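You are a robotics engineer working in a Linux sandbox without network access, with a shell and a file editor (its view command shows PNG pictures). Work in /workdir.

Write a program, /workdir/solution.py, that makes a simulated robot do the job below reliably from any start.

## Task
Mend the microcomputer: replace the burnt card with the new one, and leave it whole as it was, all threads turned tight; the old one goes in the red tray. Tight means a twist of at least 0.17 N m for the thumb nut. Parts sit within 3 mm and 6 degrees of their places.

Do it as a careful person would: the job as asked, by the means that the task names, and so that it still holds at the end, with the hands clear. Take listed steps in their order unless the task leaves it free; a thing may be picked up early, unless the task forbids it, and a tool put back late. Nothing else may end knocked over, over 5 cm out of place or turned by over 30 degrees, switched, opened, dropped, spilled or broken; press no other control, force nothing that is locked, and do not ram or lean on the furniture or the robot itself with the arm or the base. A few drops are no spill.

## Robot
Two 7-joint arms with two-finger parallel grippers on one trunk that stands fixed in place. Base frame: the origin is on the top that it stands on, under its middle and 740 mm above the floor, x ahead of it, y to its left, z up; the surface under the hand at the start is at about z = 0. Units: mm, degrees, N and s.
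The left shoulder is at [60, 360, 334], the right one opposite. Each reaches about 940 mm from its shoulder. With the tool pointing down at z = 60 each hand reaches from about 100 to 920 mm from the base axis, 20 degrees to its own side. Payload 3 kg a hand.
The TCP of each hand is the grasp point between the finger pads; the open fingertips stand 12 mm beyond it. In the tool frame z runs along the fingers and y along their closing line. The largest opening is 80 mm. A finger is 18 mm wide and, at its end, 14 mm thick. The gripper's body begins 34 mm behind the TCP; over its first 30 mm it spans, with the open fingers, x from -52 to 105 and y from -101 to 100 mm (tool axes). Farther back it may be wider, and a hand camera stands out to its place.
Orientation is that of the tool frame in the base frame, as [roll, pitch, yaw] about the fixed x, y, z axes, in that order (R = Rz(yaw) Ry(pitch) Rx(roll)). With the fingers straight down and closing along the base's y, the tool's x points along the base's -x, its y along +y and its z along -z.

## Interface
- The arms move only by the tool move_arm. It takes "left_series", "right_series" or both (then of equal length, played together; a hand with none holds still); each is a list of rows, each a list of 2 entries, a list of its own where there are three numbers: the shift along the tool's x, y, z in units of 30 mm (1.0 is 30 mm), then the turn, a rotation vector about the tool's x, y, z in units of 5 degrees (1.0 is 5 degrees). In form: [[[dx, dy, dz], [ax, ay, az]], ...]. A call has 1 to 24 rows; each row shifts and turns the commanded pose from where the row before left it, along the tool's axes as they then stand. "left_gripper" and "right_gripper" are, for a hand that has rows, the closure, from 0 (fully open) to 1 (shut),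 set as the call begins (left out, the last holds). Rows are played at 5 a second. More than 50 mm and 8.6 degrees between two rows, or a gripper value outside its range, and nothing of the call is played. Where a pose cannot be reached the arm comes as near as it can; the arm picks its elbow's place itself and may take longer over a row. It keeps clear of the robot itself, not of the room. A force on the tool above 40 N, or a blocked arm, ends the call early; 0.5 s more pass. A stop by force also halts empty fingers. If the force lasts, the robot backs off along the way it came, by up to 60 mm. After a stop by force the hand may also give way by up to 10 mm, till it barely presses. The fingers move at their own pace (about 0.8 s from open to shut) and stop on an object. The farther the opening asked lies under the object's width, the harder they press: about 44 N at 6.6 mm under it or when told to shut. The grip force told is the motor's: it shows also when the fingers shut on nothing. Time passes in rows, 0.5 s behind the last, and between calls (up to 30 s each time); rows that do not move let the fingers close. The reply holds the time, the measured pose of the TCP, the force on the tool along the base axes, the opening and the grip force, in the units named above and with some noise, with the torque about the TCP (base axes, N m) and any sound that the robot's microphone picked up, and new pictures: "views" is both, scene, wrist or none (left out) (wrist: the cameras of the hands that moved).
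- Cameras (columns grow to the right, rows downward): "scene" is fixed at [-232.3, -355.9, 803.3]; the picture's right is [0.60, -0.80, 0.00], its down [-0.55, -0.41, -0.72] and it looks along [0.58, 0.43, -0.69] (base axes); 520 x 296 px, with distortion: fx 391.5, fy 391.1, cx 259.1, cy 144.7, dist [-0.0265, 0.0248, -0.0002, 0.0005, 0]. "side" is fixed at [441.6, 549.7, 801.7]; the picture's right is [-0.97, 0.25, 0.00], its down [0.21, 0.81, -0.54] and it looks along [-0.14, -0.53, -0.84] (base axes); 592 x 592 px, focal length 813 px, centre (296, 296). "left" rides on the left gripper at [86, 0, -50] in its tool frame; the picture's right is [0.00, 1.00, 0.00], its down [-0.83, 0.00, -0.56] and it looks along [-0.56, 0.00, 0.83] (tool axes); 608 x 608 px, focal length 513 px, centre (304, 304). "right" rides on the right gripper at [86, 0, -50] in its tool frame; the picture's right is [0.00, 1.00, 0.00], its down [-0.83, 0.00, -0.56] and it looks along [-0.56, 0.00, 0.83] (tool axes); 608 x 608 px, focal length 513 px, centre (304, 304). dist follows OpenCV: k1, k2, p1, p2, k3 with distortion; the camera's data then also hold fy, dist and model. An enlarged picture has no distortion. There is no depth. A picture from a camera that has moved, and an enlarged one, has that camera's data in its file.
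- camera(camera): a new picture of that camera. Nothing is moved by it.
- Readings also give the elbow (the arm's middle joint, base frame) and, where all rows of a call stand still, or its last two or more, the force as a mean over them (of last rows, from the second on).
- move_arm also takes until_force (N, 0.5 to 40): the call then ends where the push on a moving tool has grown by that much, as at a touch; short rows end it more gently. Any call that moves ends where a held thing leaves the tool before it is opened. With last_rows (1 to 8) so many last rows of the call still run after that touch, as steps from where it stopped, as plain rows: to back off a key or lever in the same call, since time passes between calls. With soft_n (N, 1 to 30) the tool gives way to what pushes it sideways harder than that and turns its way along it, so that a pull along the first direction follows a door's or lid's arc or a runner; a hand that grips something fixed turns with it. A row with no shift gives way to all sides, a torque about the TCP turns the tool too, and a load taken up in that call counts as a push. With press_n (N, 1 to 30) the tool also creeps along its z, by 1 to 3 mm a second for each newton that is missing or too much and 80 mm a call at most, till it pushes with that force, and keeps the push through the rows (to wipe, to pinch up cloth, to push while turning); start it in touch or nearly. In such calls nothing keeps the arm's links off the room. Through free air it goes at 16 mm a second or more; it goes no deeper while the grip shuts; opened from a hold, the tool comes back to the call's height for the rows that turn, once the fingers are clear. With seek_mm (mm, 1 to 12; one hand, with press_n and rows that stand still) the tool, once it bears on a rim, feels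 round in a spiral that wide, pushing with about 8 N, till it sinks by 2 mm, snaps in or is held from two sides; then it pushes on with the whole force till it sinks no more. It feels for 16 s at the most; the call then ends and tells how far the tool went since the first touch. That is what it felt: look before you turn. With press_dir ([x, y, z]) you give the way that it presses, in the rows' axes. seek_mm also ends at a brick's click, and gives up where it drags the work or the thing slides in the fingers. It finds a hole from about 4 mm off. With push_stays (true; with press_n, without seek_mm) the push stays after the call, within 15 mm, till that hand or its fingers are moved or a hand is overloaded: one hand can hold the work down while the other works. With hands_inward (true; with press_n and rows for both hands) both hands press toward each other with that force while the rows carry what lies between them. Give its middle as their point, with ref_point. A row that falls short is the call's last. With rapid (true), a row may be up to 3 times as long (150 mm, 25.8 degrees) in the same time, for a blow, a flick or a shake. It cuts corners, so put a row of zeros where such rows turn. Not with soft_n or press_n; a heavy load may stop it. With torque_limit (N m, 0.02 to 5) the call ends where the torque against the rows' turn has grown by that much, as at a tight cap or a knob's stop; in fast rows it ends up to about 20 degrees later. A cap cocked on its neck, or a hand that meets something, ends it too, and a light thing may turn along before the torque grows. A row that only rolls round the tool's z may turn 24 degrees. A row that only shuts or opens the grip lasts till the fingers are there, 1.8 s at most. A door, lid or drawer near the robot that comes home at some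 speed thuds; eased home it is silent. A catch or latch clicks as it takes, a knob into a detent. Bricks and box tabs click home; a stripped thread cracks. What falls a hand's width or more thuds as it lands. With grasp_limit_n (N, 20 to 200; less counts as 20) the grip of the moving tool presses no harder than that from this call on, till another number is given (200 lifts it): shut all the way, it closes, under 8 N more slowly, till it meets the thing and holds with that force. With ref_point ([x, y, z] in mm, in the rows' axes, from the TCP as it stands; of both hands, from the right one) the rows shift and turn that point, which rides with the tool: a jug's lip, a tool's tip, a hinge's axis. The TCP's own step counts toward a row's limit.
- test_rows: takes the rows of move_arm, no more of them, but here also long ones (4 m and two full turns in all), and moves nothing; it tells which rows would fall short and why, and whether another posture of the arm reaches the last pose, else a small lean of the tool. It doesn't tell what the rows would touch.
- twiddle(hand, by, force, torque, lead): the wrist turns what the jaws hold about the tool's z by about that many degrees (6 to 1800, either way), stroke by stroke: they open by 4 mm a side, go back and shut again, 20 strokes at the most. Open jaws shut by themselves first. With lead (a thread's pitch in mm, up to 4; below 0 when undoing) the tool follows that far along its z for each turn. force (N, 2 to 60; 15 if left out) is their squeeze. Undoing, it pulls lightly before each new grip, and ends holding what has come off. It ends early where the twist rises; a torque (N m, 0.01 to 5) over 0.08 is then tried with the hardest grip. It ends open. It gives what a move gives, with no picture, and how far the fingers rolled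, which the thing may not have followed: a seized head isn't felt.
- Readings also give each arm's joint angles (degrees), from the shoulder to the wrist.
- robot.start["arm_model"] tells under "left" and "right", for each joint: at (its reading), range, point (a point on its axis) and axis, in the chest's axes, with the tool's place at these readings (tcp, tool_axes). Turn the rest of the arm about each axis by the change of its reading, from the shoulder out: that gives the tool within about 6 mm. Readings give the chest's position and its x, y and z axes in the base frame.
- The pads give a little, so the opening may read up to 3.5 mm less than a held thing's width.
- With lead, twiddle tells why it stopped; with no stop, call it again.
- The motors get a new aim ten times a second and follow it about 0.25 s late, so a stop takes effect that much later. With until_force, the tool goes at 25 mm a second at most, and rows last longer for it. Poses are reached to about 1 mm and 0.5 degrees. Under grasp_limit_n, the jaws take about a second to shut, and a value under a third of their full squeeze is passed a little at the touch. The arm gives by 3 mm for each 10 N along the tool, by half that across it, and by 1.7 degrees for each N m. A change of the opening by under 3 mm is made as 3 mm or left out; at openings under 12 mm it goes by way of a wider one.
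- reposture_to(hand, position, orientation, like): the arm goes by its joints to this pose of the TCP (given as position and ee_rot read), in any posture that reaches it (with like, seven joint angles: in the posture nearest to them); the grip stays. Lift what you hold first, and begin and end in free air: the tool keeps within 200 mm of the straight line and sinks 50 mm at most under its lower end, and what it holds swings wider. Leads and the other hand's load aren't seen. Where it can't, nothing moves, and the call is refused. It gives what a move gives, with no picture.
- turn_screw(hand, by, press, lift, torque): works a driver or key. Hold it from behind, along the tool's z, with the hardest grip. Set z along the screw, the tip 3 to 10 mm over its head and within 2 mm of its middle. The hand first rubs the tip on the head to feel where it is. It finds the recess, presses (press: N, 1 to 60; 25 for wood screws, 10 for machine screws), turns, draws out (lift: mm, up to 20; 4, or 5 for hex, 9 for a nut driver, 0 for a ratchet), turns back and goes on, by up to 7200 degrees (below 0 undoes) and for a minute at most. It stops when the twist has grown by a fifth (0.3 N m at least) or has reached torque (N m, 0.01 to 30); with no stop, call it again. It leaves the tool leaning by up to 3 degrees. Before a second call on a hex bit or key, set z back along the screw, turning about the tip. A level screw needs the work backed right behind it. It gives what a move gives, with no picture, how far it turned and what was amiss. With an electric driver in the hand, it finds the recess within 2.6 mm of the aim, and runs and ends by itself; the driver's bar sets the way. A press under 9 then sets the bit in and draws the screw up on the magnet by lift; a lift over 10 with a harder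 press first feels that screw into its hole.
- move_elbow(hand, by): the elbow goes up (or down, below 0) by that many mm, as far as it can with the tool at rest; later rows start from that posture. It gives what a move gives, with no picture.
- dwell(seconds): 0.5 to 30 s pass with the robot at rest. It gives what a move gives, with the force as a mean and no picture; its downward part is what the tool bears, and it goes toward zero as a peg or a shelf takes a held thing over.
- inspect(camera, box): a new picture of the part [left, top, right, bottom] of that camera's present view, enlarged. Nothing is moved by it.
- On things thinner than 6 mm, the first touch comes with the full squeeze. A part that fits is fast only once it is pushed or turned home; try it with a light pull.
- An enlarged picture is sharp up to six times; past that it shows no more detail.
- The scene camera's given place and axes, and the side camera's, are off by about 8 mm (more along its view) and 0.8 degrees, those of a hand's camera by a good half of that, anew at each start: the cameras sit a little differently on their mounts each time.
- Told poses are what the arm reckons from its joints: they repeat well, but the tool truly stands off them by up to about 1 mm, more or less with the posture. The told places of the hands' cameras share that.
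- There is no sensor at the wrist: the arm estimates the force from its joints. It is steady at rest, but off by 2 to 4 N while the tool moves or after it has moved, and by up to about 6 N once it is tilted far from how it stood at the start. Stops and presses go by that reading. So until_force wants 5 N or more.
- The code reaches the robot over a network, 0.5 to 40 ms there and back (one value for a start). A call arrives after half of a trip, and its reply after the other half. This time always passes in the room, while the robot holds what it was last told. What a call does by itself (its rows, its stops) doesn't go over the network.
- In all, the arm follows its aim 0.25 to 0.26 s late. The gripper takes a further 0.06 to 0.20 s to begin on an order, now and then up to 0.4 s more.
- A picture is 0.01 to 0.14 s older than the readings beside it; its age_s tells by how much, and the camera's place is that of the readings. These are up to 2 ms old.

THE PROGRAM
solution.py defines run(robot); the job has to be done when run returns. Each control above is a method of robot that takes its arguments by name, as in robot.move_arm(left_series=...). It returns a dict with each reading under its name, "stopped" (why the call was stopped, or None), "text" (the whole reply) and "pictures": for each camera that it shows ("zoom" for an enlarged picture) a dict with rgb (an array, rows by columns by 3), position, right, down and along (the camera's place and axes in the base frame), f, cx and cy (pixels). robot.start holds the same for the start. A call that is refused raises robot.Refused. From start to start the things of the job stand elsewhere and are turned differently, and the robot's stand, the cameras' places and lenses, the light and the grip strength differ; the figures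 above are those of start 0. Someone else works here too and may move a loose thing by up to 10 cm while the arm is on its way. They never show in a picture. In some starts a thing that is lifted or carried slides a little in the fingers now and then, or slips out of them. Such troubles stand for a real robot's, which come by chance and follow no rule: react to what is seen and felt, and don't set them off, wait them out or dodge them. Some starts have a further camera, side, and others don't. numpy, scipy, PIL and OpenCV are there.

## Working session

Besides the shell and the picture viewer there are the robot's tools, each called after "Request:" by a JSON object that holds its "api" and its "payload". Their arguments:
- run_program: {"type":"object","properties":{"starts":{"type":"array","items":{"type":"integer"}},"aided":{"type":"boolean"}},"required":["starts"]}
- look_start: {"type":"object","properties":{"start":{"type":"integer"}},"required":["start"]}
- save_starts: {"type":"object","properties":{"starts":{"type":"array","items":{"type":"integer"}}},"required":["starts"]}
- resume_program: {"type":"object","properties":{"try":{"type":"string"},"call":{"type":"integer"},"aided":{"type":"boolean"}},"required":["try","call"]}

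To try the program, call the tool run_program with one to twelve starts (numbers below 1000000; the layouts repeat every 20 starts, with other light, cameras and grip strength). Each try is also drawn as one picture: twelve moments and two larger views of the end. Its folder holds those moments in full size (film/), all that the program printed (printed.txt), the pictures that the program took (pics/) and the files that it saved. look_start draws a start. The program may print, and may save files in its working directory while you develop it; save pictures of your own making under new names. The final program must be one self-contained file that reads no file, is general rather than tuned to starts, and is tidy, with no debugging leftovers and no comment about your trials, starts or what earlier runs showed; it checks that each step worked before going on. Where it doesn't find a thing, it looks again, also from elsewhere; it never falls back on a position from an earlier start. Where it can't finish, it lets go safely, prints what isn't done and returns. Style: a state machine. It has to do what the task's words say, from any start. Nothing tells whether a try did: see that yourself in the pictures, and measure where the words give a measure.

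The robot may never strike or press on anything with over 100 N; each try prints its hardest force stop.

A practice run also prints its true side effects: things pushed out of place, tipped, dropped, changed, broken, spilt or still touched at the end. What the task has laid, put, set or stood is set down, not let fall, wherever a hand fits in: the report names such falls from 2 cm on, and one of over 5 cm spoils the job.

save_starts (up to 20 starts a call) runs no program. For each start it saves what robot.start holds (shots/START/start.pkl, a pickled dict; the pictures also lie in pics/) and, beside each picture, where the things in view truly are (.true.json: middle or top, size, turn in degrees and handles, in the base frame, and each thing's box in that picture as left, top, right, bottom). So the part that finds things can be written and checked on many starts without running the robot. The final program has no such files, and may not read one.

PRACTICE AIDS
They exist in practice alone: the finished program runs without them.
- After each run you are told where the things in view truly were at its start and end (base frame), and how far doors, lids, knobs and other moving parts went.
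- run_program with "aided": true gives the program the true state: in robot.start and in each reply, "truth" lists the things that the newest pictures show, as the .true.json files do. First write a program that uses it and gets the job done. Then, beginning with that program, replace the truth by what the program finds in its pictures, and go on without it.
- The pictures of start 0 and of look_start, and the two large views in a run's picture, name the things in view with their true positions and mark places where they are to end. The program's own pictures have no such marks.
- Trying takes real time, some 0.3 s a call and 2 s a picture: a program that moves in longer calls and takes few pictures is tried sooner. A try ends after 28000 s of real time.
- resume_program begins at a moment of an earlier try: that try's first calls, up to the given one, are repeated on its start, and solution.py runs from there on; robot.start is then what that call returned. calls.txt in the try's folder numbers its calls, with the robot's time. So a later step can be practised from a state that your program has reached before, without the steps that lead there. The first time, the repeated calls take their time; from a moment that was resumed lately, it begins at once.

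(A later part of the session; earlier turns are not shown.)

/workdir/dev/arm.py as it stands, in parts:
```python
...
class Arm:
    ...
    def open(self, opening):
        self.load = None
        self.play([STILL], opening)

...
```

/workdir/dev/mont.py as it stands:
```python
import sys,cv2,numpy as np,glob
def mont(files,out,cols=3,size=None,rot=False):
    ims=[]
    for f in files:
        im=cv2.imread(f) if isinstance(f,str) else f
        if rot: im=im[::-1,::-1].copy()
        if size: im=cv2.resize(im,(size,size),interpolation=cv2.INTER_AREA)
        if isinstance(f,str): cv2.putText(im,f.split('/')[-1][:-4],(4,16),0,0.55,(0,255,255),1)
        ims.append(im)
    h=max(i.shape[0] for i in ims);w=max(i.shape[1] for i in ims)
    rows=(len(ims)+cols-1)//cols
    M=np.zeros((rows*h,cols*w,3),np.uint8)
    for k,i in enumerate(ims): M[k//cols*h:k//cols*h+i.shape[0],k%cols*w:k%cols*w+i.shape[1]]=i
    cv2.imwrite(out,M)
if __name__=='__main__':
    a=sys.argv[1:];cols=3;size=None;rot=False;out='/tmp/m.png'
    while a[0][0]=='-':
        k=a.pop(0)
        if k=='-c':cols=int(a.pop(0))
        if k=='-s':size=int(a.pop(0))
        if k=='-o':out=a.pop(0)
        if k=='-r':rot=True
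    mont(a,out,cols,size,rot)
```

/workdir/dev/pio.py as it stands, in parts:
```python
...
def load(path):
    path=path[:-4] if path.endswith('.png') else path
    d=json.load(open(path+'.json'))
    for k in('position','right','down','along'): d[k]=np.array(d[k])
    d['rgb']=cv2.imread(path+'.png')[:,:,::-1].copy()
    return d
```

```bash
cd /workdir/dev; cat dbg.py build.py lq.sh lg.sh ed.py; cat lib.py; cat pm.py
```

```text
import pickle as _pickle, time as _time, zlib as _zlib, base64 as _b64, traceback as _tb
_LOG = open('log.txt', 'w', buffering=1)
_N = [0]
TRUE = {}
BLOB = None
np.set_printoptions(precision=2, suppress=True, linewidth=200)


def note(*a):
    print(*a, file=_LOG)


def show(T):
    if T is None: return 'None'
    return '[%.2f %.2f %.2f | %.2f %.2f %.2f]' % (*T[:3, 3], *Rot.from_matrix(T[:3, :3]).as_euler('xyz', degrees=True))


def absorb(r):
    if 'truth' in r:
        TRUE.clear()
    for t in r.get('truth', []):
        TRUE.setdefault(t['name'], []).append(t)


def compare(thing, T=None):
    T = thing.T if T is None else T
    name, mid = {'cage': ('card cage', (0, 0, -47)), 'lid': ('cage lid', (0, 0, 10.5)), 'red tray': ('red tray', (0, 0, 4)),
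                 'burnt card': ('burnt card', (0, 0, -35)), 'new card': ('new card', (0, 0, -35))}.get(thing.name, ('thumb nut', (0, 0, -8.5)))
    p = carry(T, mid)
    ts = sorted(TRUE.get(name, []), key=lambda t: np.linalg.norm(np.array(t.get('centre', t.get('top'))) - p))
    if ts:
        t = ts[0]
        note('    TRUE', thing.name, p.round(1), 'err', (p - t.get('centre', t.get('top'))).round(1), 'yaw %.1f/%s tilt %.1f/%s' % (yaw_of(T), t.get('yaw'), tilt_of(T), t.get('tilt')))
    else:
        note('    AT', thing.name, p.round(1), 'yaw %.1f tilt %.1f' % (yaw_of(T), tilt_of(T)))


def trace(arm):
    r, h = arm.reply, arm.hand
    extra = [l for l in r['text'].split('\n') if l.strip() and not l.startswith(('left_', 'right_', 'chest', 't:')) and 'allow a turn' not in l]
    import sys
    f = sys._getframe(2); names = []
    while f and f.f_code.co_name != 'run' and len(names) < 3:
        if f.f_code.co_name not in ('play', 'follow', 'go_along', '<listcomp>', '<genexpr>'): names.append(f.f_code.co_name)
        f = f.f_back
    note('  #%d t%.1f %s %s p[%.1f %.1f %.1f] y%.1f F%s T%s w%.1f q%s' % (_N[0], r['t'], h[0].upper(), '<'.join(names), *arm.T[:3, 3], arm.heading(arm.T),
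         r[h + '_wrist_force'], r[h + '_ft_torque'][2], arm.width, [int(q) for q in r[h + '_joint angles']]), ' | '.join(extra)[:400])


class Counted:
    def __init__(s, robot):
        s._r = robot; s.start = robot.start; s.Refused = robot.Refused
    def __getattr__(s, k):
        if k.startswith('_'): raise AttributeError(k)
        f = getattr(s._r, k)
        def g(**kw):
            _N[0] += 1
            r = f(**kw)
            absorb(r)
            if k in ('camera', 'inspect'): note('  #%d picture' % _N[0], kw)
            return r
        return g


def _plain(o, skip):
    return {k: v for k, v in o.__dict__.items() if k not in skip}


def _things(job):
    return {t.name: t for t in (job.cage, job.lid, job.tray, job.old, job.new, *job.nuts)}


def mark(job, state):
    note('STATE', state, 'call', _N[0])
    d = {'state': state, 'call': _N[0], 'arm': job.arm.hand,
         'job': _plain(job, ('robot', 'left', 'right', 'arm', 'room', 'cage', 'lid', 'tray', 'old', 'new', 'nuts', 'states', 'usual')),
         'room': job.room and _plain(job.room, ('grown', 'xy')),
         'things': {n: _plain(t, ('model',)) for n, t in _things(job).items()},
         'arms': {a.hand: dict(_plain(a, ('robot', 'reply', 'load')), load=a.load and a.load.name) for a in (job.left, job.right)}}
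    open('state_%04d.bin' % _N[0], 'wb').write(_zlib.compress(_pickle.dumps(d)))


def restore(job, d):
    job.__dict__.update(d['job']); job.arm = getattr(job, d['arm'])
    if d['room']:
        job.room = Room.__new__(Room); job.room.__dict__.update(d['room']); job.room.grown = {}
        job.room.xy = Room.CORNER + Room.CELL * np.stack(np.indices(Room.SHAPE), -1)
    things = _things(job)
    for n, t in things.items(): t.__dict__.update(d['things'][n])
    for h, a in d['arms'].items():
        getattr(job, h).__dict__.update(a); getattr(job, h).load = things.get(a['load'])


def develop(robot, Job):
    try:
        if BLOB:
            d, robot.start = _pickle.loads(_b64.b64decode(BLOB))
            d = _pickle.loads(_zlib.decompress(d))
            job = Job(robot); restore(job, d); _N[0] = d['call']
            if 'hook' in globals(): hook(job)
            job.run(d['state'])
        else:
            job = Job(robot)
            if 'hook' in globals(): hook(job)
            job.run()
    except Exception as e:
        note(_tb.format_exc()); print('CRASH', repr(e))
    note('END')
import sys,re,pickle,base64,py_compile
a=sys.argv[1:]
parts=open('/workdir/dev/parts').read().split()
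src=''.join(open('/workdir/dev/'+f).read() for f in parts)
if a[:1]==['final']:
    src=''.join(l for l in src.splitlines(True) if not l.rstrip().endswith('#dev'))
else:
    src+=open('/workdir/dev/dbg.py').read()
    for x in a:
        if x.endswith('.py'): src+='\n\n'+open(x).read()
        if x.endswith('.bin'):
            st=pickle.load(open('/workdir/shots/0/start.pkl','rb')); st.pop('pictures',None)
            src+="\nBLOB = %r\n"%base64.b64encode(pickle.dumps((open(x,'rb').read(),st))).decode()
open('/workdir/solution.py','w').write(src)
compile(src,'solution.py','exec'); print(len(src.splitlines()),'lines')
#!/bin/bash
# lg.sh run from to [width]  : compact log between call numbers
awk -v a=${2:-0} -v b=${3:-99999} '{ if (match($0,/^  #[0-9]+/)) n=substr($0,4,RLENGTH-3)+0; if (n>=a && n<=b) print }' /workdir/runs/$1/log.txt | grep -v ' picture ' | sed -e 's/ q\[[^]]*\]//' -e 's/stopped in row [0-9]* ([a-z]* hand): //' -e 's/the force on the tool changed by as much as was asked[^|]*/TOUCH/' -e 's/the torque grew by the amount asked[^|]*/TORQUE/' -e 's/stops so far: [0-9]*, the hardest at [0-9]* N//' -e 's/^ *//' -e 's/\.00\b//g' | grep -v -E "refit|TRUE (cage|lid|.* nut)|in hand" | cut -c1-${4:-150}
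#!/bin/bash
# lg.sh run from to [width]  : compact log between call numbers
awk -v a=${2:-0} -v b=${3:-99999} '{ if (match($0,/^  #[0-9]+/)) n=substr($0,4,RLENGTH-3)+0; if (n>=a && n<=b) print }' /workdir/runs/$1/log.txt | grep -v ' picture ' | sed -e 's/ q\[[^]]*\]//' -e 's/stopped in row [0-9]* ([a-z]* hand): //' -e 's/the force on the tool changed by as much as was asked[^|]*/TOUCH/' -e 's/the torque grew by the amount asked[^|]*/TORQUE/' -e 's/stops so far: [0-9]*, the hardest at [0-9]* N//' -e 's/^ *//' -e 's/\.00\b//g' | cut -c1-${4:-150}
def sub(f,a,b,n=1):
    s=open(f).read(); assert s.count(a)>=1,(f,a); assert n==0 or s.count(a)==n,(f,a,s.count(a)); open(f,'w').write(s.replace(a,b))
import glob,pickle,time
from pio import load
from mont import mont
src=''.join(open('/workdir/dev/'+f).read() for f in open('/workdir/dev/parts').read().split())
def trace(*a):pass
def note(*a):print(*a)
def compare(*a):pass
exec(compile(src,'parts','exec'))
np.set_printoptions(precision=2,suppress=True,linewidth=200)
def show(T):
    if T is None: return 'None'
    return '[%.2f %.2f %.2f | %.2f %.2f %.2f]' % (*T[:3, 3], *Rot.from_matrix(T[:3, :3]).as_euler('xyz', degrees=True))
class FakeRobot:
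    start=pickle.load(open('/workdir/shots/0/start.pkl','rb'))
def pics(d,h): return [f for f in sorted(glob.glob(f'/workdir/runs/{d}/pics/*_{h}.png')) if '/000_' not in f]
import zlib
def state(d,tag='a'): return pickle.loads(zlib.decompress(open(f'/workdir/runs/{d}/state_{tag}.bin','rb').read()))
exec(open('/workdir/dev/tools.py').read().replace('from vis import *','').split('def cal005')[0])
CAM=pose((86,0,-50),Rot.from_matrix(np.array([[0,1,0],[-0.829,0,-0.559],[-0.559,0,0.829]]).T).as_matrix())
def tool_of(v): return v.told@inv(CAM)
def VF(f,m=None,w=80):
    v=View(load(f),m,[]); v.tool=tool_of(v)
    v.screens=[(FINGER, v.tool @ pose(R=turn('z', side)) @ pose((0, w / 2, 0))) for side in (0, 180)]
    return v
def V(d,n,h,m,w=80): return VF(f'/workdir/runs/{d}/pics/{n:03d}_{h}.png',m,w)
import re
def picfile(d,n):
    calls=[int(m.group(1)) for m in re.finditer(r'#(\d+) picture',open(f'/workdir/runs/{d}/log.txt').read())]
    files=sorted((f for f in glob.glob(f'/workdir/runs/{d}/pics/*.png') if '/000_' not in f),key=lambda f:int(f.split('/')[-1].split('_')[0]))
    files=files[len(files)-len(calls):] if len(files)>len(calls) else files
    return files[calls.index(n)]
def st(d,n=None):
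    fs=sorted(glob.glob(f'/workdir/runs/{d}/state_*.bin'))
    if n is not None: fs=[f for f in fs if int(f[-8:-4])<=n] or fs[:1]
    return pickle.loads(zlib.decompress(open(fs[-1],'rb').read()))
def VC(d,n,w=None):
    f=picfile(d,n); h='left' if 'left' in f else 'right'
    if w is None:
        w=80
        for m in re.finditer(r'#(\d+) t\S+ ([LR]) .*? w([\d.]+) q',open(f'/workdir/runs/{d}/log.txt').read()):
            if int(m.group(1))<n and m.group(2)==h[0].upper(): w=float(m.group(3))
    return VF(f,st(d)['arms'][h]['mount'],w)
def room_of(s):
    r=Room.__new__(Room); r.__dict__.update(s['room']); r.grown={}; r.xy=Room.CORNER+Room.CELL*np.stack(np.indices(Room.SHAPE),-1); return r
def room_pic(r,z=2,marks=()):
    H=np.max([r.fixed,*r.things.values()],0)
    im=cv2.applyColorMap(np.uint8(np.clip(H/300,0,1)**.5*255),cv2.COLORMAP_JET); im[H==0]=255
    im=cv2.resize(im[::-1,::-1],None,fx=z,fy=z,interpolation=cv2.INTER_NEAREST)
    f=lambda x,y:(int((Room.SHAPE[1]-1-(y-Room.CORNER[1])/4+.5)*z),int((Room.SHAPE[0]-1-(x-Room.CORNER[0])/4+.5)*z))
    for y,c in((360,(0,160,0)),(-360,(160,0,160))):
        for rr in(300,745): cv2.circle(im,f(60,y),int(rr/4*z),c,1)
    for p in marks: cv2.circle(im,f(*p[:2]),3,(0,0,0),-1)
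    return im
def note(*a):pass
def ex(thing,d,calls,place,last=None,verbose=3):
    views=[VC(d,n) for n in calls]; t=time.time()
    thing.last=last if last is not None else pose()
    gs=sorted([g for pair in (views,views[::-1]) for g in thing.guesses(pair,None if place is None else np.array(place,float)) if g[0]>0.35],key=first,reverse=True)
    t1=time.time()-t; res=[]
    for s,T in gs[:10]:
        m,T2=thing.refit(views,T,(18,10,6,3,2)); res.append((m+s/2,T2,s,m))
    res.sort(key=first,reverse=True)
    print(d,calls,'t %.1f %.1f'%(t1,time.time()-t))
    for v,T,s,m in res[:verbose]: print('   %.2f score %.2f merit %.2f'%(v,s,m),show(T),'tilt %.0f'%tilt_of(T))
    return [overlay(v,thing.model_at(res[0][1]),res[0][1],box='auto') for v in views] if res else []
import sys,re,glob
from mont import mont
d=sys.argv[1]
calls=[int(m.group(1)) for m in re.finditer(r'#(\d+) picture',open(f'/workdir/runs/{d}/log.txt').read())]
files=sorted((f for f in glob.glob(f'/workdir/runs/{d}/pics/*.png') if '/000_' not in f),key=lambda f:int(f.split('/')[-1].split('_')[0]))
files=files[len(files)-len(calls):] if len(files)>len(calls) else files
ns=[int(x) for x in sys.argv[2:]]
mont([files[calls.index(n)] for n in ns],'/tmp/m.png',min(4,len(ns)) if len(ns)!=6 else 3,608 if len(ns)<=3 else 450,False)
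```

```bash
cd /workdir/runs; for s in 42 45 47; do echo == $s; grep -E "^STATE|TROUBLE|CRASH|Traceback" 015_start$s/log.txt | cut -c1-140; done; cat /workdir/dev/h_t1.py
```

```text
== 42
STATE survey the bench call 0
STATE undo the right nut call 20
STATE put the right nut aside call 67
STATE put the right nut aside call 75
STATE undo the left nut call 75
STATE put the left nut aside call 137
STATE put the left nut aside call 145
STATE put the lid aside call 145
STATE put the lid aside call 165
STATE pull the burnt card call 165
STATE lay the burnt card in the tray call 179
STATE lay the burnt card in the tray call 186
STATE put the new card in its slot call 191
TROUBLE put the new card in its slot the right hand did not get where it was sent
STATE put the new card in its slot call 201
TROUBLE put the new card in its slot the right hand did not get where it was sent
STATE put the new card in its slot call 206
TROUBLE put the new card in its slot the right hand did not get where it was sent
STATE put the new card in its slot call 211
TROUBLE put the new card in its slot the right hand did not get where it was sent
STATE put the new card in its slot call 216
TROUBLE put the new card in its slot the new card slipped out of the fingers
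STATE put the new card in its slot call 286
TROUBLE put the new card in its slot the right hand did not get where it was sent
STATE put the new card in its slot call 302
TROUBLE put the new card in its slot the right hand did not get where it was sent
STATE put the new card in its slot call 316
TROUBLE put the new card in its slot the new card cannot be found
STATE put the new card in its slot call 345
TROUBLE put the new card in its slot the new card cannot be found
== 45
STATE survey the bench call 0
STATE undo the right nut call 20
STATE put the right nut aside call 67
STATE put the right nut aside call 74
STATE undo the left nut call 74
STATE put the left nut aside call 136
STATE put the left nut aside call 143
STATE put the lid aside call 143
STATE put the lid aside call 163
STATE pull the burnt card call 163
STATE lay the burnt card in the tray call 177
STATE lay the burnt card in the tray call 185
STATE put the new card in its slot call 190
TROUBLE put the new card in its slot the new card slipped out of the fingers
STATE put the new card in its slot call 212
TROUBLE put the new card in its slot the left hand did not get where it was sent
STATE put the new card in its slot call 266
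TROUBLE put the new card in its slot the left hand did not get where it was sent
STATE put the new card in its slot call 269
TROUBLE put the new card in its slot the left hand did not get where it was sent
STATE put the new card in its slot call 272
TROUBLE put the new card in its slot the left hand did not get where it was sent
STATE put the new card in its slot call 275
TROUBLE put the new card in its slot the left hand did not get where it was sent
STATE put the new card in its slot call 278
TROUBLE put the new card in its slot the left hand did not get where it was sent
STATE put the new card in its slot call 281
TROUBLE put the new card in its slot the left hand did not get where it was sent
STATE put the new card in its slot call 284
TROUBLE put the new card in its slot the left hand did not get where it was sent
== 47
STATE survey the bench call 0
STATE undo the right nut call 20
STATE put the right nut aside call 67
STATE put the right nut aside call 75
STATE undo the left nut call 75
STATE put the left nut aside call 137
STATE put the left nut aside call 145
STATE put the lid aside call 145
STATE put the lid aside call 166
STATE pull the burnt card call 166
STATE lay the burnt card in the tray call 180
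STATE lay the burnt card in the tray call 187
STATE put the new card in its slot call 192
TROUBLE put the new card in its slot the new card does not go into its slot
STATE put the new card in its slot call 219
STATE press the new card home call 227
TROUBLE press the new card home the right hand did not get where it was sent
STATE press the new card home call 232
TROUBLE press the new card home the cage has moved
STATE press the new card home call 240
STATE put the new card in its slot call 240
TROUBLE put the new card in its slot the new card is not where it was
STATE put the new card in its slot call 243
TROUBLE put the new card in its slot the new card is not where it was
STATE put the new card in its slot call 250
TROUBLE put the new card in its slot something was in the way of the right hand
STATE put the new card in its slot call 266
TROUBLE put the new card in its slot something was in the way of the new card
STATE put the new card in its slot call 269
TROUBLE put the new card in its slot something was in the way of the right hand
STATE put the new card in its slot call 272
TROUBLE put the new card in its slot something was in the way of the right hand
STATE put the new card in its slot call 275
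TROUBLE put the new card in its slot something was in the way of the new card
def rows_to(arm, goal):
    path = arm.path(goal, 60); rows=[]
    for A,B in zip(path[:-1],path[1:]):
        D=inv(A)@B; rows.append([(D[:3,3]/30).tolist(),(Rot.from_matrix(D[:3,:3]).as_rotvec(degrees=True)/5).tolist()])
    return rows
def hook(job):
    def run(*a):
        L,R=job.left,job.right
        for a in (L,R): a.rise(400)
        L.stand_by()
        R.swing(R.round_shoulder(0,380)); R.swing(hand_pose(280,90,360,90)); R.go(hand_pose(280,100,200,90))
        first_=True
        for standby in ((-85,480),(-85,640)):
            L.swing(L.round_shoulder(*standby)); note('standby',standby)
            for z in (78,125,215):
                for yaw,tilt in ((88,0),(88,-15),(60,0),(145,0),(185,0)):
                    goal=hand_pose(*(np.array([60,360])+130*np.array([181,-124])/219),z,yaw,tilt)
                    start=hand_pose(*(np.array([60,360])+330*np.array([181,-124])/219),z,yaw,tilt)
                    rows=rows_to(R,start)[:14] if len(rows_to(R,start))<=14 else None
                    n=len(rows); D=inv(start)@goal
                    rows+= [[(D[:3,3]/300).tolist(),[0,0,0]]]*10
                    r=job.robot.test_rows(right_series=rows)
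                    if first_: note(list(r.keys())); first_=False
                    note(z,yaw,tilt,n,r['text'][:330].replace('\n',' | '))
        r=job.robot.move_elbow(hand='right',by=200); R.read(r); note(r['text'][-300:])
    job.run=run
```

```bash
cd /workdir/runs; grep -v picture 015_start42/log.txt | awk '/call 191/,/call 211/' | cut -c1-260 | head -40; echo; grep -v picture 015_start45/log.txt | awk '/call 212/,/call 269/' | grep -v -E "refit|in hand"| cut -c1-230 | tail -48
```

```text
STATE put the new card in its slot call 191
  #192 t312.0 L travel<withdraw<use p[277.1 91.3 360.9] y-90.1 F[-0.2, 1.5, -0.5] T-0.36 w80.0 q[-88, 46, 146, 148, -25, 74, -16] 
  #193 t316.8 L swing<stand_by<withdraw p[440.1 359.8 400.0] y-0.2 F[0.1, 0.4, 0.4] T-0.33 w80.0 q[0, -32, 0, 140, 0, 72, 0] 
  #194 t320.1 L swing<stand_by<withdraw p[101.4 838.3 400.1] y85.0 F[-0.5, 0.5, -0.4] T-0.14 w80.0 q[-85, -14, 0, 124, 0, 69, 0] 
  #195 t323.3 R swing<use<insert p[440.1 -360.0 399.9] y0.1 F[-1.5, -0.2, 1.4] T0.01 w35.6 q[0, -32, 0, 139, 0, 72, 0] 
  #196 t325.9 R swing<use<insert p[278.0 91.6 359.9] y89.7 F[0.6, -1.6, 0.2] T0.0 w35.6 q[60, -9, 3, 124, 0, 64, -25] 
  #197 t327.7 R travel<views_of<examine p[239.2 234.0 215.2] y120.0 F[1.1, -0.9, 0.3] T-0.04 w80.0 q[66, 19, 6, 110, -2, 50, -45] 
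  #199 t330.0 R travel<views_of<examine p[241.6 237.0 214.1] y184.7 F[1.3, -1.3, 0.9] T0.03 w80.0 q[57, 21, 17, 108, -8, 51, -106] right hand out of reach, approached as far as the arm can: row 9 (row 9: the arm would meet the other arm; short by 0.0 mm and 7.
TROUBLE put the new card in its slot the right hand did not get where it was sent
  #200 t333.8 R feel<back_off p[241.2 237.3 227.6] y184.8 F[-0.6, -0.8, 0.0] T0.02 w80.0 q[10, 84, 98, 102, -82, 97, -71] right hand out of reach, approached as far as the arm can: row 4 (row 4: the arm would meet the other arm; short by 4.0 mm and 0.0 degrees
  #201 t334.5 R go<rise<back_off p[241.3 237.3 227.6] y184.7 F[-0.6, -0.8, -0.1] T0.0 w80.0 q[10, 84, 98, 102, -82, 97, -71] right hand out of reach, approached as far as the arm can: row 1 (row 1: the arm would meet the other arm; short by 31.0 mm and 0.0 deg
STATE put the new card in its slot call 201
  #202 t336.7 R travel<views_of<examine p[240.0 234.6 214.5] y119.8 F[1.7, 1.8, 0.2] T-0.07 w80.0 q[8, 79, 93, 104, -78, 90, -6] 
  #204 t338.8 R travel<views_of<examine p[236.9 235.1 214.1] y65.8 F[1.3, 0.3, 0.1] T0.02 w80.0 q[8, 76, 91, 104, -76, 88, 47] right hand out of reach, approached as far as the arm can: row 8 (row 8: the arm would meet the other arm; short by 0.0 mm and 8.0 de
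TROUBLE put the new card in its slot the right hand did not get where it was sent
  #205 t339.8 R feel<back_off p[237.0 235.0 215.3] y65.9 F[1.3, 0.2, -0.3] T0.0 w80.0 q[8, 75, 91, 104, -76, 88, 47] right hand out of reach, approached as far as the arm can: row 2 (row 2: the arm would meet the other arm; short by 5.0 mm and 0.0 degrees)
  #206 t340.5 R go<rise<back_off p[237.0 235.0 215.3] y65.9 F[1.3, 0.1, -0.3] T0.0 w80.0 q[8, 75, 91, 104, -76, 88, 47] right hand out of reach, approached as far as the arm can: row 1 (row 1: the arm would meet the other arm; short by 35.0 mm and 0.0 degrees)
STATE put the new card in its slot call 206
  #207 t342.5 R travel<views_of<examine p[239.7 234.3 214.7] y119.8 F[0.3, -0.3, 0.1] T-0.07 w80.0 q[9, 79, 93, 103, -78, 91, -6] 
  #209 t344.6 R travel<views_of<examine p[237.5 235.4 215.4] y65.8 F[0.6, -1.1, 0.9] T0.06 w80.0 q[8, 76, 92, 104, -76, 88, 47] right hand out of reach, approached as far as the arm can: row 8 (row 8: the arm would meet the other arm; short by 0.0 mm and 8.0 d
TROUBLE put the new card in its slot the right hand did not get where it was sent
  #210 t345.3 R feel<back_off p[237.5 235.4 216.1] y65.9 F[0.6, -0.7, 0.6] T0.08 w80.0 q[8, 76, 92, 104, -76, 88, 47] right hand out of reach, approached as far as the arm can: row 1 (row 1: the arm would meet the other arm; short by 4.0 mm and 0.0 degrees)
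  #211 t346.1 R go<rise<back_off p[237.5 235.4 216.1] y65.9 F[0.6, -0.7, 0.6] T0.07 w80.0 q[8, 76, 92, 104, -76, 88, 47] right hand out of reach, approached as far as the arm can: row 1 (row 1: the arm would meet the other arm; short by 35.0 mm and 0.0 degrees
STATE put the new card in its slot call 211

    spot [500.00 340.00 0.00 | 0.00 0.00 -45.00]
  #231 t389.5 L go<rise<travel p[227.9 142.0 155.4] y-82.7 F[1.2, 0.5, -0.6] T0.33 w35.0 q[88, -33, -47, 172, -37, 43, -4] 
  #232 t393.5 L travel<touch_bench<put_down p[500.5 340.4 52.1] y-45.1 F[1.1, -0.7, -1.1] T0.29 w35.0 q[130, -27, -136, 144, -51, 21, -6] 
  #233 t395.1 L feel<lower<touch_bench p[500.2 339.9 30.7] y-45.1 F[0.4, -1.0, -0.3] T0.39 w35.0 q[133, -30, -141, 142, -56, 20, -2] 
  #234 t398.8 L feel<lower<touch_bench p[500.8 339.7 15.4] y-44.6 F[1.0, -0.1, 0.4] T0.34 w35.0 q[132, -34, -141, 140, -63, 21, 3] stopped in row 15 (left hand): the force on the tool changed by as much as was asked; the commanded
    TRUE new card [530.2 310.7  -0.5] err [ 5.2 -5.3 -3.5] yaw 46.2/-41.0 tilt 90.4/86
  #235 t399.9 L open<release<put_down p[500.9 339.6 15.3] y-44.6 F[0.8, -0.7, -1.9] T0.34 w52.0 q[132, -34, -141, 140, -63, 22, 2] 
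  #236 t401.0 L go<release<put_down p[499.6 340.6 60.1] y-44.6 F[0.9, 0.3, -1.2] T-0.05 w52.0 q[123, -28, -130, 144, -53, 24, -4] 
  #237 t402.4 L go<rise<travel p[499.6 340.7 150.3] y-44.6 F[2.5, -0.2, -2.1] T-0.01 w52.0 q[93, -17, -95, 148, -30, 32, -21] 
  #238 t403.6 L travel<views_of<examine p[508.4 331.8 149.8] y-40.2 F[0.6, -0.3, -1.4] T0.06 w80.0 q[101, -16, -101, 145, -29, 34, -15] 
  #240 t408.1 L travel<views_of<examine p[509.9 326.4 350.3] y80.3 F[-0.4, 0.1, -0.7] T0.23 w80.0 q[45, -22, -38, 134, -15, 64, 96] 
  #241 t410.6 L go<travel<views_of p[509.4 327.0 152.5] y80.0 F[1.1, 0.0, -1.7] T0.26 w80.0 q[47, 3, -42, 146, 4, 31, 81] 
    examine new card [510.75 329.36  -0.69] 1.42 [500.98 340.53 4.86 | -86.46 -0.12 45.65]
    TRUE new card [526.  316.1   2.7] err [ 1.   0.1 -0.3] yaw 45.6/-44.0 tilt 86.5/86
    grip left 62.8 [502.02 339.49 16.47 | 179.87 21.46 135.60]
  #243 t414.5 L go<rise<travel p[508.9 326.8 316.6] y79.6 F[1.5, -0.7, -1.5] T0.11 w80.0 q[46, -20, -40, 137, -15, 59, 95] 
  #244 t419.5 L travel<take<fetch p[490.0 350.5 150.1] y-44.2 F[1.7, 0.0, -2.1] T0.07 w52.0 q[81, -19, -90, 159, -13, 8, -43] 
  #245 t421.1 L go<travel<take p[490.3 350.9 58.2] y-44.3 F[0.5, 0.0, -0.5] T0.39 w52.0 q[128, -25, -138, 156, -10, -8, -48] 
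    TRUE new card [525.8 315.6   2.9] err [ 0.8 -0.4 -0.1] yaw 45.7/-44.0 tilt 86.1/86
  #247 t421.9 L go<grasp<take p[492.9 348.4 49.8] y-44.3 F[-0.3, 0.7, -1.6] T0.19 w52.0 q[133, -26, -142, 155, -9, -9, -48] 
  #248 t423.6 L feel<grasp<take p[500.6 339.7 22.4] y-44.2 F[0.9, 0.4, -0.6] T0.35 w52.0 q[141, -31, -148, 152, -7, -12, -49] 
  #249 t425.0 L feel<grasp<take p[501.8 339.0 16.9] y-44.3 F[-0.2, 1.3, -1.0] T0.42 w52.0 q[142, -33, -149, 151, -7, -12, -50] 
  #250 t426.4 L shut<grasp<take p[501.8 339.0 16.8] y-44.3 F[-0.1, 1.3, -0.9] T0.41 w35.0 q[142, -33, -149, 151, -7, -12, -50] 
  #251 t430.5 L feel<lift<take p[502.0 338.6 61.3] y-44.3 F[1.1, 1.6, -2.2] T0.02 w35.0 q[131, -25, -139, 154, -8, -6, -47] 
    hold [5.34 -0.15 10.32 | 114.81 -0.49 91.20] lean 65.2 share 0.87
    TRUE new card [525.4 314.4  47.4] err [-0.6 -0.6 -0.6] yaw 44.4/-44.0 tilt 86.2/86
    spot [516.00 388.00 0.00 | 0.00 0.00 -135.00]
  #253 t436.2 L travel<touch_bench<pivot p[512.3 377.3 343.3] y-114.6 F[2.4, -0.5, 0.0] T0.25 w34.8 q[135, 34, -128, 148, -25, 40, -92] 
  #254 t439.1 L travel<touch_bench<pivot p[516.3 388.6 100.8] y-135.0 F[2.0, 1.1, 0.6] T-0.24 w34.8 q[97, 87, -73, 155, -37, -20, -42] 
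  #255 t441.4 L feel<lower<touch_bench p[515.5 388.0 80.1] y-134.9 F[2.0, -0.7, -0.6] T0.02 w34.8 q[97, 89, -70, 154, -35, -20, -40] 
  #256 t444.3 L feel<lower<touch_bench p[515.8 388.7 69.0] y-134.9 F[1.8, 1.1, 0.0] T0.2 w34.8 q[96, 90, -69, 153, -34, -20, -40] stopped in row 12 (left hand): the force on the tool changed by as much as was asked; the commanded 
  #257 t445.8 L pivot<fetch<insert p[516.6 389.4 70.0] y-135.0 F[2.6, -0.5, 7.4] T-0.07 w35.2 q[88, 81, -73, 152, -41, -26, -45] 
  #258 t447.4 L pivot<fetch<insert p[517.1 390.6 71.2] y-135.3 F[2.3, 0.5, 4.9] T0.01 w35.2 q[79, 69, -75, 150, -52, -28, -49] 
  #259 t448.9 L pivot<fetch<insert p[518.3 391.6 72.1] y-134.9 F[2.0, 1.7, 9.1] T0.07 w35.2 q[68, 51, -72, 145, -70, -22, -48] 
  #260 t450.6 L pivot<fetch<insert p[520.4 393.0 72.3] y-135.1 F[1.7, 0.7, 8.3] T0.12 w35.2 q[56, 48, -67, 131, -103, -28, -21] 
  #261 t452.1 L pivot<fetch<insert p[521.9 393.9 71.9] y-135.1 F[2.2, 2.5, 3.7] T0.27 w35.2 q[40, 43, -54, 120, -125, -34, -5] 
  #262 t453.5 L pivot<fetch<insert p[522.0 395.6 69.7] y-135.2 F[0.7, 0.6, 4.6] T0.34 w35.2 q[17, 37, -27, 110, -154, -34, 18] left hand out of reach, approached as far as the arm can: row 4 (row 4: joint 5, 6 at its end (1 is at 
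  #263 t454.7 L shut<pivot<fetch p[521.7 394.9 69.3] y-135.2 F[0.1, -0.2, 2.3] T0.29 w35.0 q[10, 36, -18, 109, -164, -33, 27] 
  #264 t455.6 L go<pivot<fetch p[521.3 395.2 72.5] y-135.2 F[1.5, -1.0, -2.2] T0.26 w35.0 q[11, 35, -18, 110, -164, -32, 27] left hand out of reach, approached as far as the arm can: row 2 (row 2: joint 5, 6 at its end (1 is at th
TROUBLE put the new card in its slot the left hand did not get where it was sent
  #265 t456.7 L feel<back_off p[520.0 395.3 81.1] y-135.2 F[1.2, 0.0, -2.8] T0.29 w35.0 q[11, 34, -19, 111, -164, -33, 27] left hand out of reach, approached as far as the arm can: row 3 (row 3: joint 5, 6 at its end (1 is at the 
  #266 t457.5 L go<rise<back_off p[517.8 395.3 90.7] y-135.1 F[1.5, -1.1, -1.6] T0.16 w35.0 q[12, 32, -20, 112, -164, -32, 27] left hand out of reach, approached as far as the arm can: row 1 (row 1: joint 5, 6 at its end (1 is at 
STATE put the new card in its slot call 266
  #267 t458.2 L go<rise<travel p[516.7 395.1 98.2] y-135.2 F[0.6, 0.2, -1.3] T0.14 w35.0 q[12, 30, -20, 113, -164, -32, 27] left hand out of reach, approached as far as the arm can: row 1 (row 1: joint 5, 6 at its end (1 is at the
TROUBLE put the new card in its slot the left hand did not get where it was sent
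  #268 t459.4 L feel<back_off p[515.6 395.9 106.4] y-135.1 F[0.9, -0.2, -1.3] T0.09 w35.0 q[12, 29, -21, 114, -164, -32, 27] left hand out of reach, approached as far as the arm can: row 3 (row 3: joint 5, 6 at its end (1 is at th
  #269 t460.1 L go<rise<back_off p[514.2 394.9 114.9] y-135.2 F[1.6, 0.5, -1.1] T0.17 w35.0 q[14, 28, -22, 115, -165, -32, 27] left hand out of reach, approached as far as the arm can: row 1 (row 1: joint 5, 6 at its end (1 is at 
STATE put the new card in its slot call 269
```

```bash
cd /workdir/runs; ls 016*; sed -n 1,60p 016*/log.txt | cut -c1-420 | sed -n 8,24p; python - <<'EOF'
import pickle,numpy as np
st=pickle.load(open('/workdir/shots/0/start.pkl','rb'))
np.set_printoptions(precision=2,suppress=True)
for h in ('left','right'):
    m=st['arm_model'][h]
    print(h); 
    for k in m: print(k, m[k])
EOF
```

```text
calls.txt
film
film.png
log.txt
pics
printed.txt
solution.py
  #6 t11.0 R swing p[279.9 90.2 359.8] y90.1 F[-0.4, 0.0, 0.5] T0.0 w80.0 q[61, -9, 2, 124, 0, 64, -26] 
  #7 t12.5 R go p[279.9 100.6 200.3] y90.0 F[1.1, -0.3, 1.0] T-0.08 w80.0 q[60, 4, 4, 134, 0, 41, -25] 
  #8 t13.2 L swing p[101.5 838.5 399.6] y84.9 F[0.2, 0.6, 0.6] T-0.08 w80.0 q[-85, -13, 0, 123, 0, 70, 0] 
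standby (-85, 480)
['stopped', 'text', 'right hand would fall short', 'truth', 'pictures']
78 88 0 3 right hand would fall short: row 11, 12, 13 (row 11: the arm would meet the robot's body; short by 20.0 mm and 0.0 degrees; no clear posture reaches the last pose from here)
78 88 -15 3 right hand would fall short: row 11, 12, 13 (row 11: the arm would meet the robot's body; short by 9.0 mm and 0.0 degrees; no clear posture reaches the last pose from here)
78 60 0 4 right hand would fall short: row 11, 12, 13, 14 (row 11: the arm would meet the robot's body; short by 18.0 mm and 0.0 degrees; no clear posture reaches the last pose from here)
78 145 0 7 right hand would fall short: row 15, 16, 17 (row 15: the arm would meet the other arm; short by 6.0 mm and 0.0 degrees; no clear posture reaches the last pose from here; it does with the tool turned by [17.0, 25.0, 0.0] degrees about the base axes)
78 185 0 12 right hand would fall short: row 20, 21, 22 (row 20: the arm would meet the other arm; short by 6.0 mm and 0.0 degrees; no clear posture reaches the last pose from here)
125 88 0 2 right hand would fall short: row 10, 11, 12 (row 10: the arm would meet the other arm; short by 12.0 mm and 0.0 degrees; no clear posture reaches the last pose from here)
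125 88 -15 3 right hand would fall short: row 12, 13 (row 12: the arm would meet the robot's body; short by 8.0 mm and 0.0 degrees; no clear posture reaches the last pose from here)
125 60 0 4 right hand would fall short: row 12, 13, 14 (row 12: the arm would meet the other arm; short by 13.0 mm and 0.0 degrees; no clear posture reaches the last pose from here)
125 145 0 7 right hand would fall short: row 15, 16, 17 (row 15: the arm would meet the other arm; short by 11.0 mm and 0.0 degrees; no clear posture reaches the last pose from here; it does with the tool turned by [9.0, 12.0, 0.0] degrees about the base axes)
125 185 0 12 right hand would fall short: row 20, 21, 22 (row 20: the arm would meet the other arm; short by 11.0 mm and 0.0 degrees; no clear posture reaches the last pose from here)
215 88 0 2 right hand would fall short: row 10, 11, 12 (row 10: the arm would meet the other arm; short by 14.0 mm and 0.0 degrees; no clear posture reaches the last pose from here; it does with the tool turned by [22.0, 20.0, 0.0] degrees about the base axes)
215 88 -15 3 right hand would fall short: row 12, 13 (row 12: the arm would meet the other arm; short by 5.0 mm and 0.0 degrees; no clear posture reaches the last pose from here; it does with the tool turned by [1.0, 29.0, 8.0] degrees about the base axes)
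left
at [10.26, -0.94, 5.13, 126.18, 0.08, 54.76, 15.33]
range [[-164.0, 164.0], [-99.0, 99.0], [-164.0, 164.0], [6.0, 174.0], [-164.0, 164.0], [-33.0, 179.0], [-209.0, 119.0]]
point [[60.0, 360.0, 0.0], [60.0, 360.0, 0.0], [54.9, 360.9, 316.0], [134.4, 339.0, 317.3], [482.7, 243.4, 163.1], [482.7, 243.4, 163.1], [567.6, 220.1, 56.1]]
axis [[0.0, 0.0, -1.0], [0.1781, 0.984, 0.0], [0.0162, -0.0029, -0.9999], [0.2654, 0.9641, 0.0015], [-0.7876, 0.2159, 0.5771], [0.2646, 0.9644, 0.0004], [0.0001, -0.0004, 1.0]]
slides [False, False, False, False, False, False, False]
tcp [567.6, 220.2, -43.9]
tool_axes [[-1.0, 0.0003, 0.0001], [0.0003, 1.0, 0.0004], [-0.0001, 0.0004, -1.0]]
right
at [0.36, -9.7, -0.2, 132.63, -0.04, 57.07, 0.18]
range [[-164.0, 164.0], [-99.0, 99.0], [-164.0, 164.0], [6.0, 174.0], [-164.0, 164.0], [-33.0, 179.0], [-209.0, 119.0]]
point [[60.0, -360.0, 0.0], [60.0, -360.0, 0.0], [6.8, -360.3, 311.5], [88.1, -360.1, 325.4], [455.2, -359.0, 185.9], [455.2, -359.0, 185.9], [543.2, -358.7, 78.9]]
axis [[0.0, 0.0, 1.0], [-0.0062, 1.0, 0.0], [-0.1684, -0.001, 0.9857], [-0.0028, 1.0, 0.0006], [0.8393, 0.0027, -0.5437], [-0.0032, 1.0, 0.0001], [0.0, 0.0001, -1.0]]
slides [False, False, False, False, False, False, False]
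tcp [543.2, -358.7, -21.1]
tool_axes [[-1.0, -0.0001, 0.0], [-0.0001, 1.0, 0.0001], [0.0, 0.0001, -1.0]]
```

```bash
cd /workdir/runs; grep -v picture 015_start47/log.txt | awk '/call 219/,/call 240/' | grep -v -E "refit|in hand"| cut -c1-330 | head -34; grep -h -B1 "pop" 015_start4*/log.txt | cut -c1-200
```

```text
STATE put the new card in its slot call 219
  #220 t368.5 R go<rise<travel p[279.7 103.8 189.0] y89.8 F[-0.5, 0.1, 1.1] T-0.06 w35.0 q[55, 4, 9, 140, 6, 27, -30] 
  #221 t369.4 R travel<insert p[280.4 103.7 192.9] y89.7 F[-2.2, -0.3, 0.4] T-0.1 w35.0 q[55, 3, 9, 140, 7, 27, -31] 
    TRUE cage [279.9  91.5  58. ] err [0.9 1.5 0. ] yaw -0.7/-91.0 tilt 0.0/0
  #223 t371.9 R go<descend<insert p[279.1 104.0 153.0] y89.7 F[-2.6, 0.9, 0.6] T-0.18 w35.0 q[55, 8, 9, 140, 6, 21, -31] 
    hold [-0.35 -0.46 5.98 | 170.18 -0.19 -89.61] lean -9.8 share 0.77
    TRUE new card [279.6 105.2 112.2] err [ 0.6  1.2 -0.8] yaw -0.6/-90.0 tilt 0.2/0
    TRUE cage [279.8  91.   58. ] err [0.8 1.  0. ] yaw -0.7/-91.0 tilt 0.0/0
  #226 t373.5 R go<insert p[279.4 104.0 149.5] y89.2 F[-2.8, 0.8, 0.9] T-0.17 w35.0 q[55, 9, 9, 140, 6, 21, -30] 
  #227 t379.1 R feel<insert p[279.8 104.4 107.5] y89.8 F[0.3, 1.6, 2.3] T-0.07 w35.0 q[54, 15, 9, 140, 5, 15, -31] stopped in row 24 (right hand): the force on the tool changed by as much as was asked; the commanded pose now lies on the row's line, as far along as the tool got
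STATE press the new card home call 227
  #228 t381.7 R seat p[279.5 104.4 106.3] y89.5 F[-5.4, -7.3, 28.1] T-0.22 w35.0 q[54, 16, 9, 140, 5, 14, -31] heard: snap
  #229 t383.2 R feel<seat p[279.5 104.0 106.2] y89.5 F[-0.1, -0.6, 6.6] T-0.1 w35.0 q[54, 15, 9, 140, 5, 14, -31] 
TROUBLE press the new card home the right hand did not get where it was sent
  #230 t384.4 R feel<back_off p[278.5 104.1 106.0] y89.6 F[-3.0, 2.2, -2.3] T-0.16 w35.0 q[54, 16, 9, 140, 5, 14, -31] stopped in row 3 (right hand): the force on the tool changed by as much as was asked; the commanded pose now lies on the row's line, as far along as the tool got
  #231 t387.1 R go<rise<back_off p[280.1 106.6 320.9] y89.5 F[-2.2, -0.4, -15.2] T-0.21 w35.0 q[51, -9, 11, 132, 8, 47, -31] 
  #232 t388.9 R swing<back_off p[280.3 91.7 359.6] y89.2 F[-1.7, 0.7, -15.3] T-0.13 w35.0 q[61, -9, 2, 124, 0, 64, -25] 
STATE press the new card home call 232
  #233 t391.5 R seat p[280.1 91.4 299.6] y89.2 F[-1.8, 0.6, -15.6] T-0.16 w35.0 q[60, -5, 3, 130, 0, 55, -25] 
  #234 t393.0 R feel<seat p[279.8 90.9 308.5] y89.2 F[-0.4, 1.3, -15.9] T-0.12 w35.0 q[60, -6, 3, 129, 0, 56, -25] 
    TRUE new card [280.   85.3 268. ] err [ 1.  -9.7  0. ] yaw -1.2/-91.0 tilt 9.8/9
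  #235 t394.1 R open<release<seat p[279.8 91.0 308.9] y89.2 F[-1.5, -0.5, 1.6] T-0.09 w52.0 q[60, -6, 3, 129, 0, 56, -25] heard: thud
  #236 t395.4 R go<release<seat p[279.7 90.7 353.6] y89.2 F[-1.1, -0.5, -0.2] T-0.21 w52.0 q[60, -8, 3, 125, 0, 63, -25] 
  #237 t397.2 R travel<see_cage<seat p[280.0 91.4 319.3] y89.2 F[-1.2, 1.2, 1.1] T-0.19 w52.0 q[59, -7, 4, 128, 0, 58, -25] 
  #238 t399.3 R go<travel<see_cage p[279.9 91.9 164.7] y89.6 F[-1.1, 1.0, 1.5] T-0.12 w52.0 q[58, 7, 5, 136, -1, 35, -24] 
    TRUE cage [286.8 123.5  58. ] err [0.8 0.5 0. ] yaw -27.2/-117.0 tilt 0.0/0
TROUBLE press the new card home the cage has moved
  #240 t402.1 R feel<back_off p[280.0 91.8 209.7] y89.7 F[-2.2, 1.2, 1.2] T-0.19 w52.0 q[58, 2, 5, 135, 0, 42, -25] 
STATE press the new card home call 240
  #177 t286.2 L shut<grasp<grasp_in_slot p[278.3 100.2 102.3] y-90.6 F[-0.8, 1.0, 1.3] T-0.3 w35.0 q[39, 3, 15, 152, -21, 46, -17] 
  #178 t290.5 L feel<lift<pull p[278.6 101.4 147.1] y-90.6 F[-0.5, 0.9, -0.4] T-0.45 w35.0 q[39, -4, 16, 153, -16, 53, -22] heard: pop
--
  #175 t288.5 L shut<grasp<grasp_in_slot p[230.6 -0.9 103.9] y-89.7 F[2.0, -1.0, -0.7] T0.23 w35.0 q[63, 11, 4, 139, -12, 52, -12] 
  #176 t292.6 L feel<lift<pull p[230.9 -1.7 149.2] y-89.7 F[1.4, -0.8, 0.1] T0.03 w35.0 q[63, 5, 5, 139, -11, 58, -13] heard: pop
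--
  #178 t296.6 L shut<grasp<grasp_in_slot p[278.9 100.3 103.0] y-90.6 F[1.8, -1.0, -1.0] T0.17 w35.0 q[38, 3, 16, 153, -21, 46, -17] 
  #179 t300.7 L feel<lift<pull p[278.0 99.3 148.5] y-90.6 F[-0.7, 0.9, -2.0] T-0.05 w35.0 q[38, -4, 17, 152, -15, 53, -22] heard: pop
```

```bash
cd /workdir/dev; python - <<'EOF'
from mont import mont
import glob
fs=[sorted(glob.glob(f'/workdir/shots/{s}/pics/*scene.png'))[0] for s in (1,2,5,7,9,12,15,16,19)]
mont(fs,'/tmp/m.png',3,480,False)
EOF
```

```text
(no output)
```

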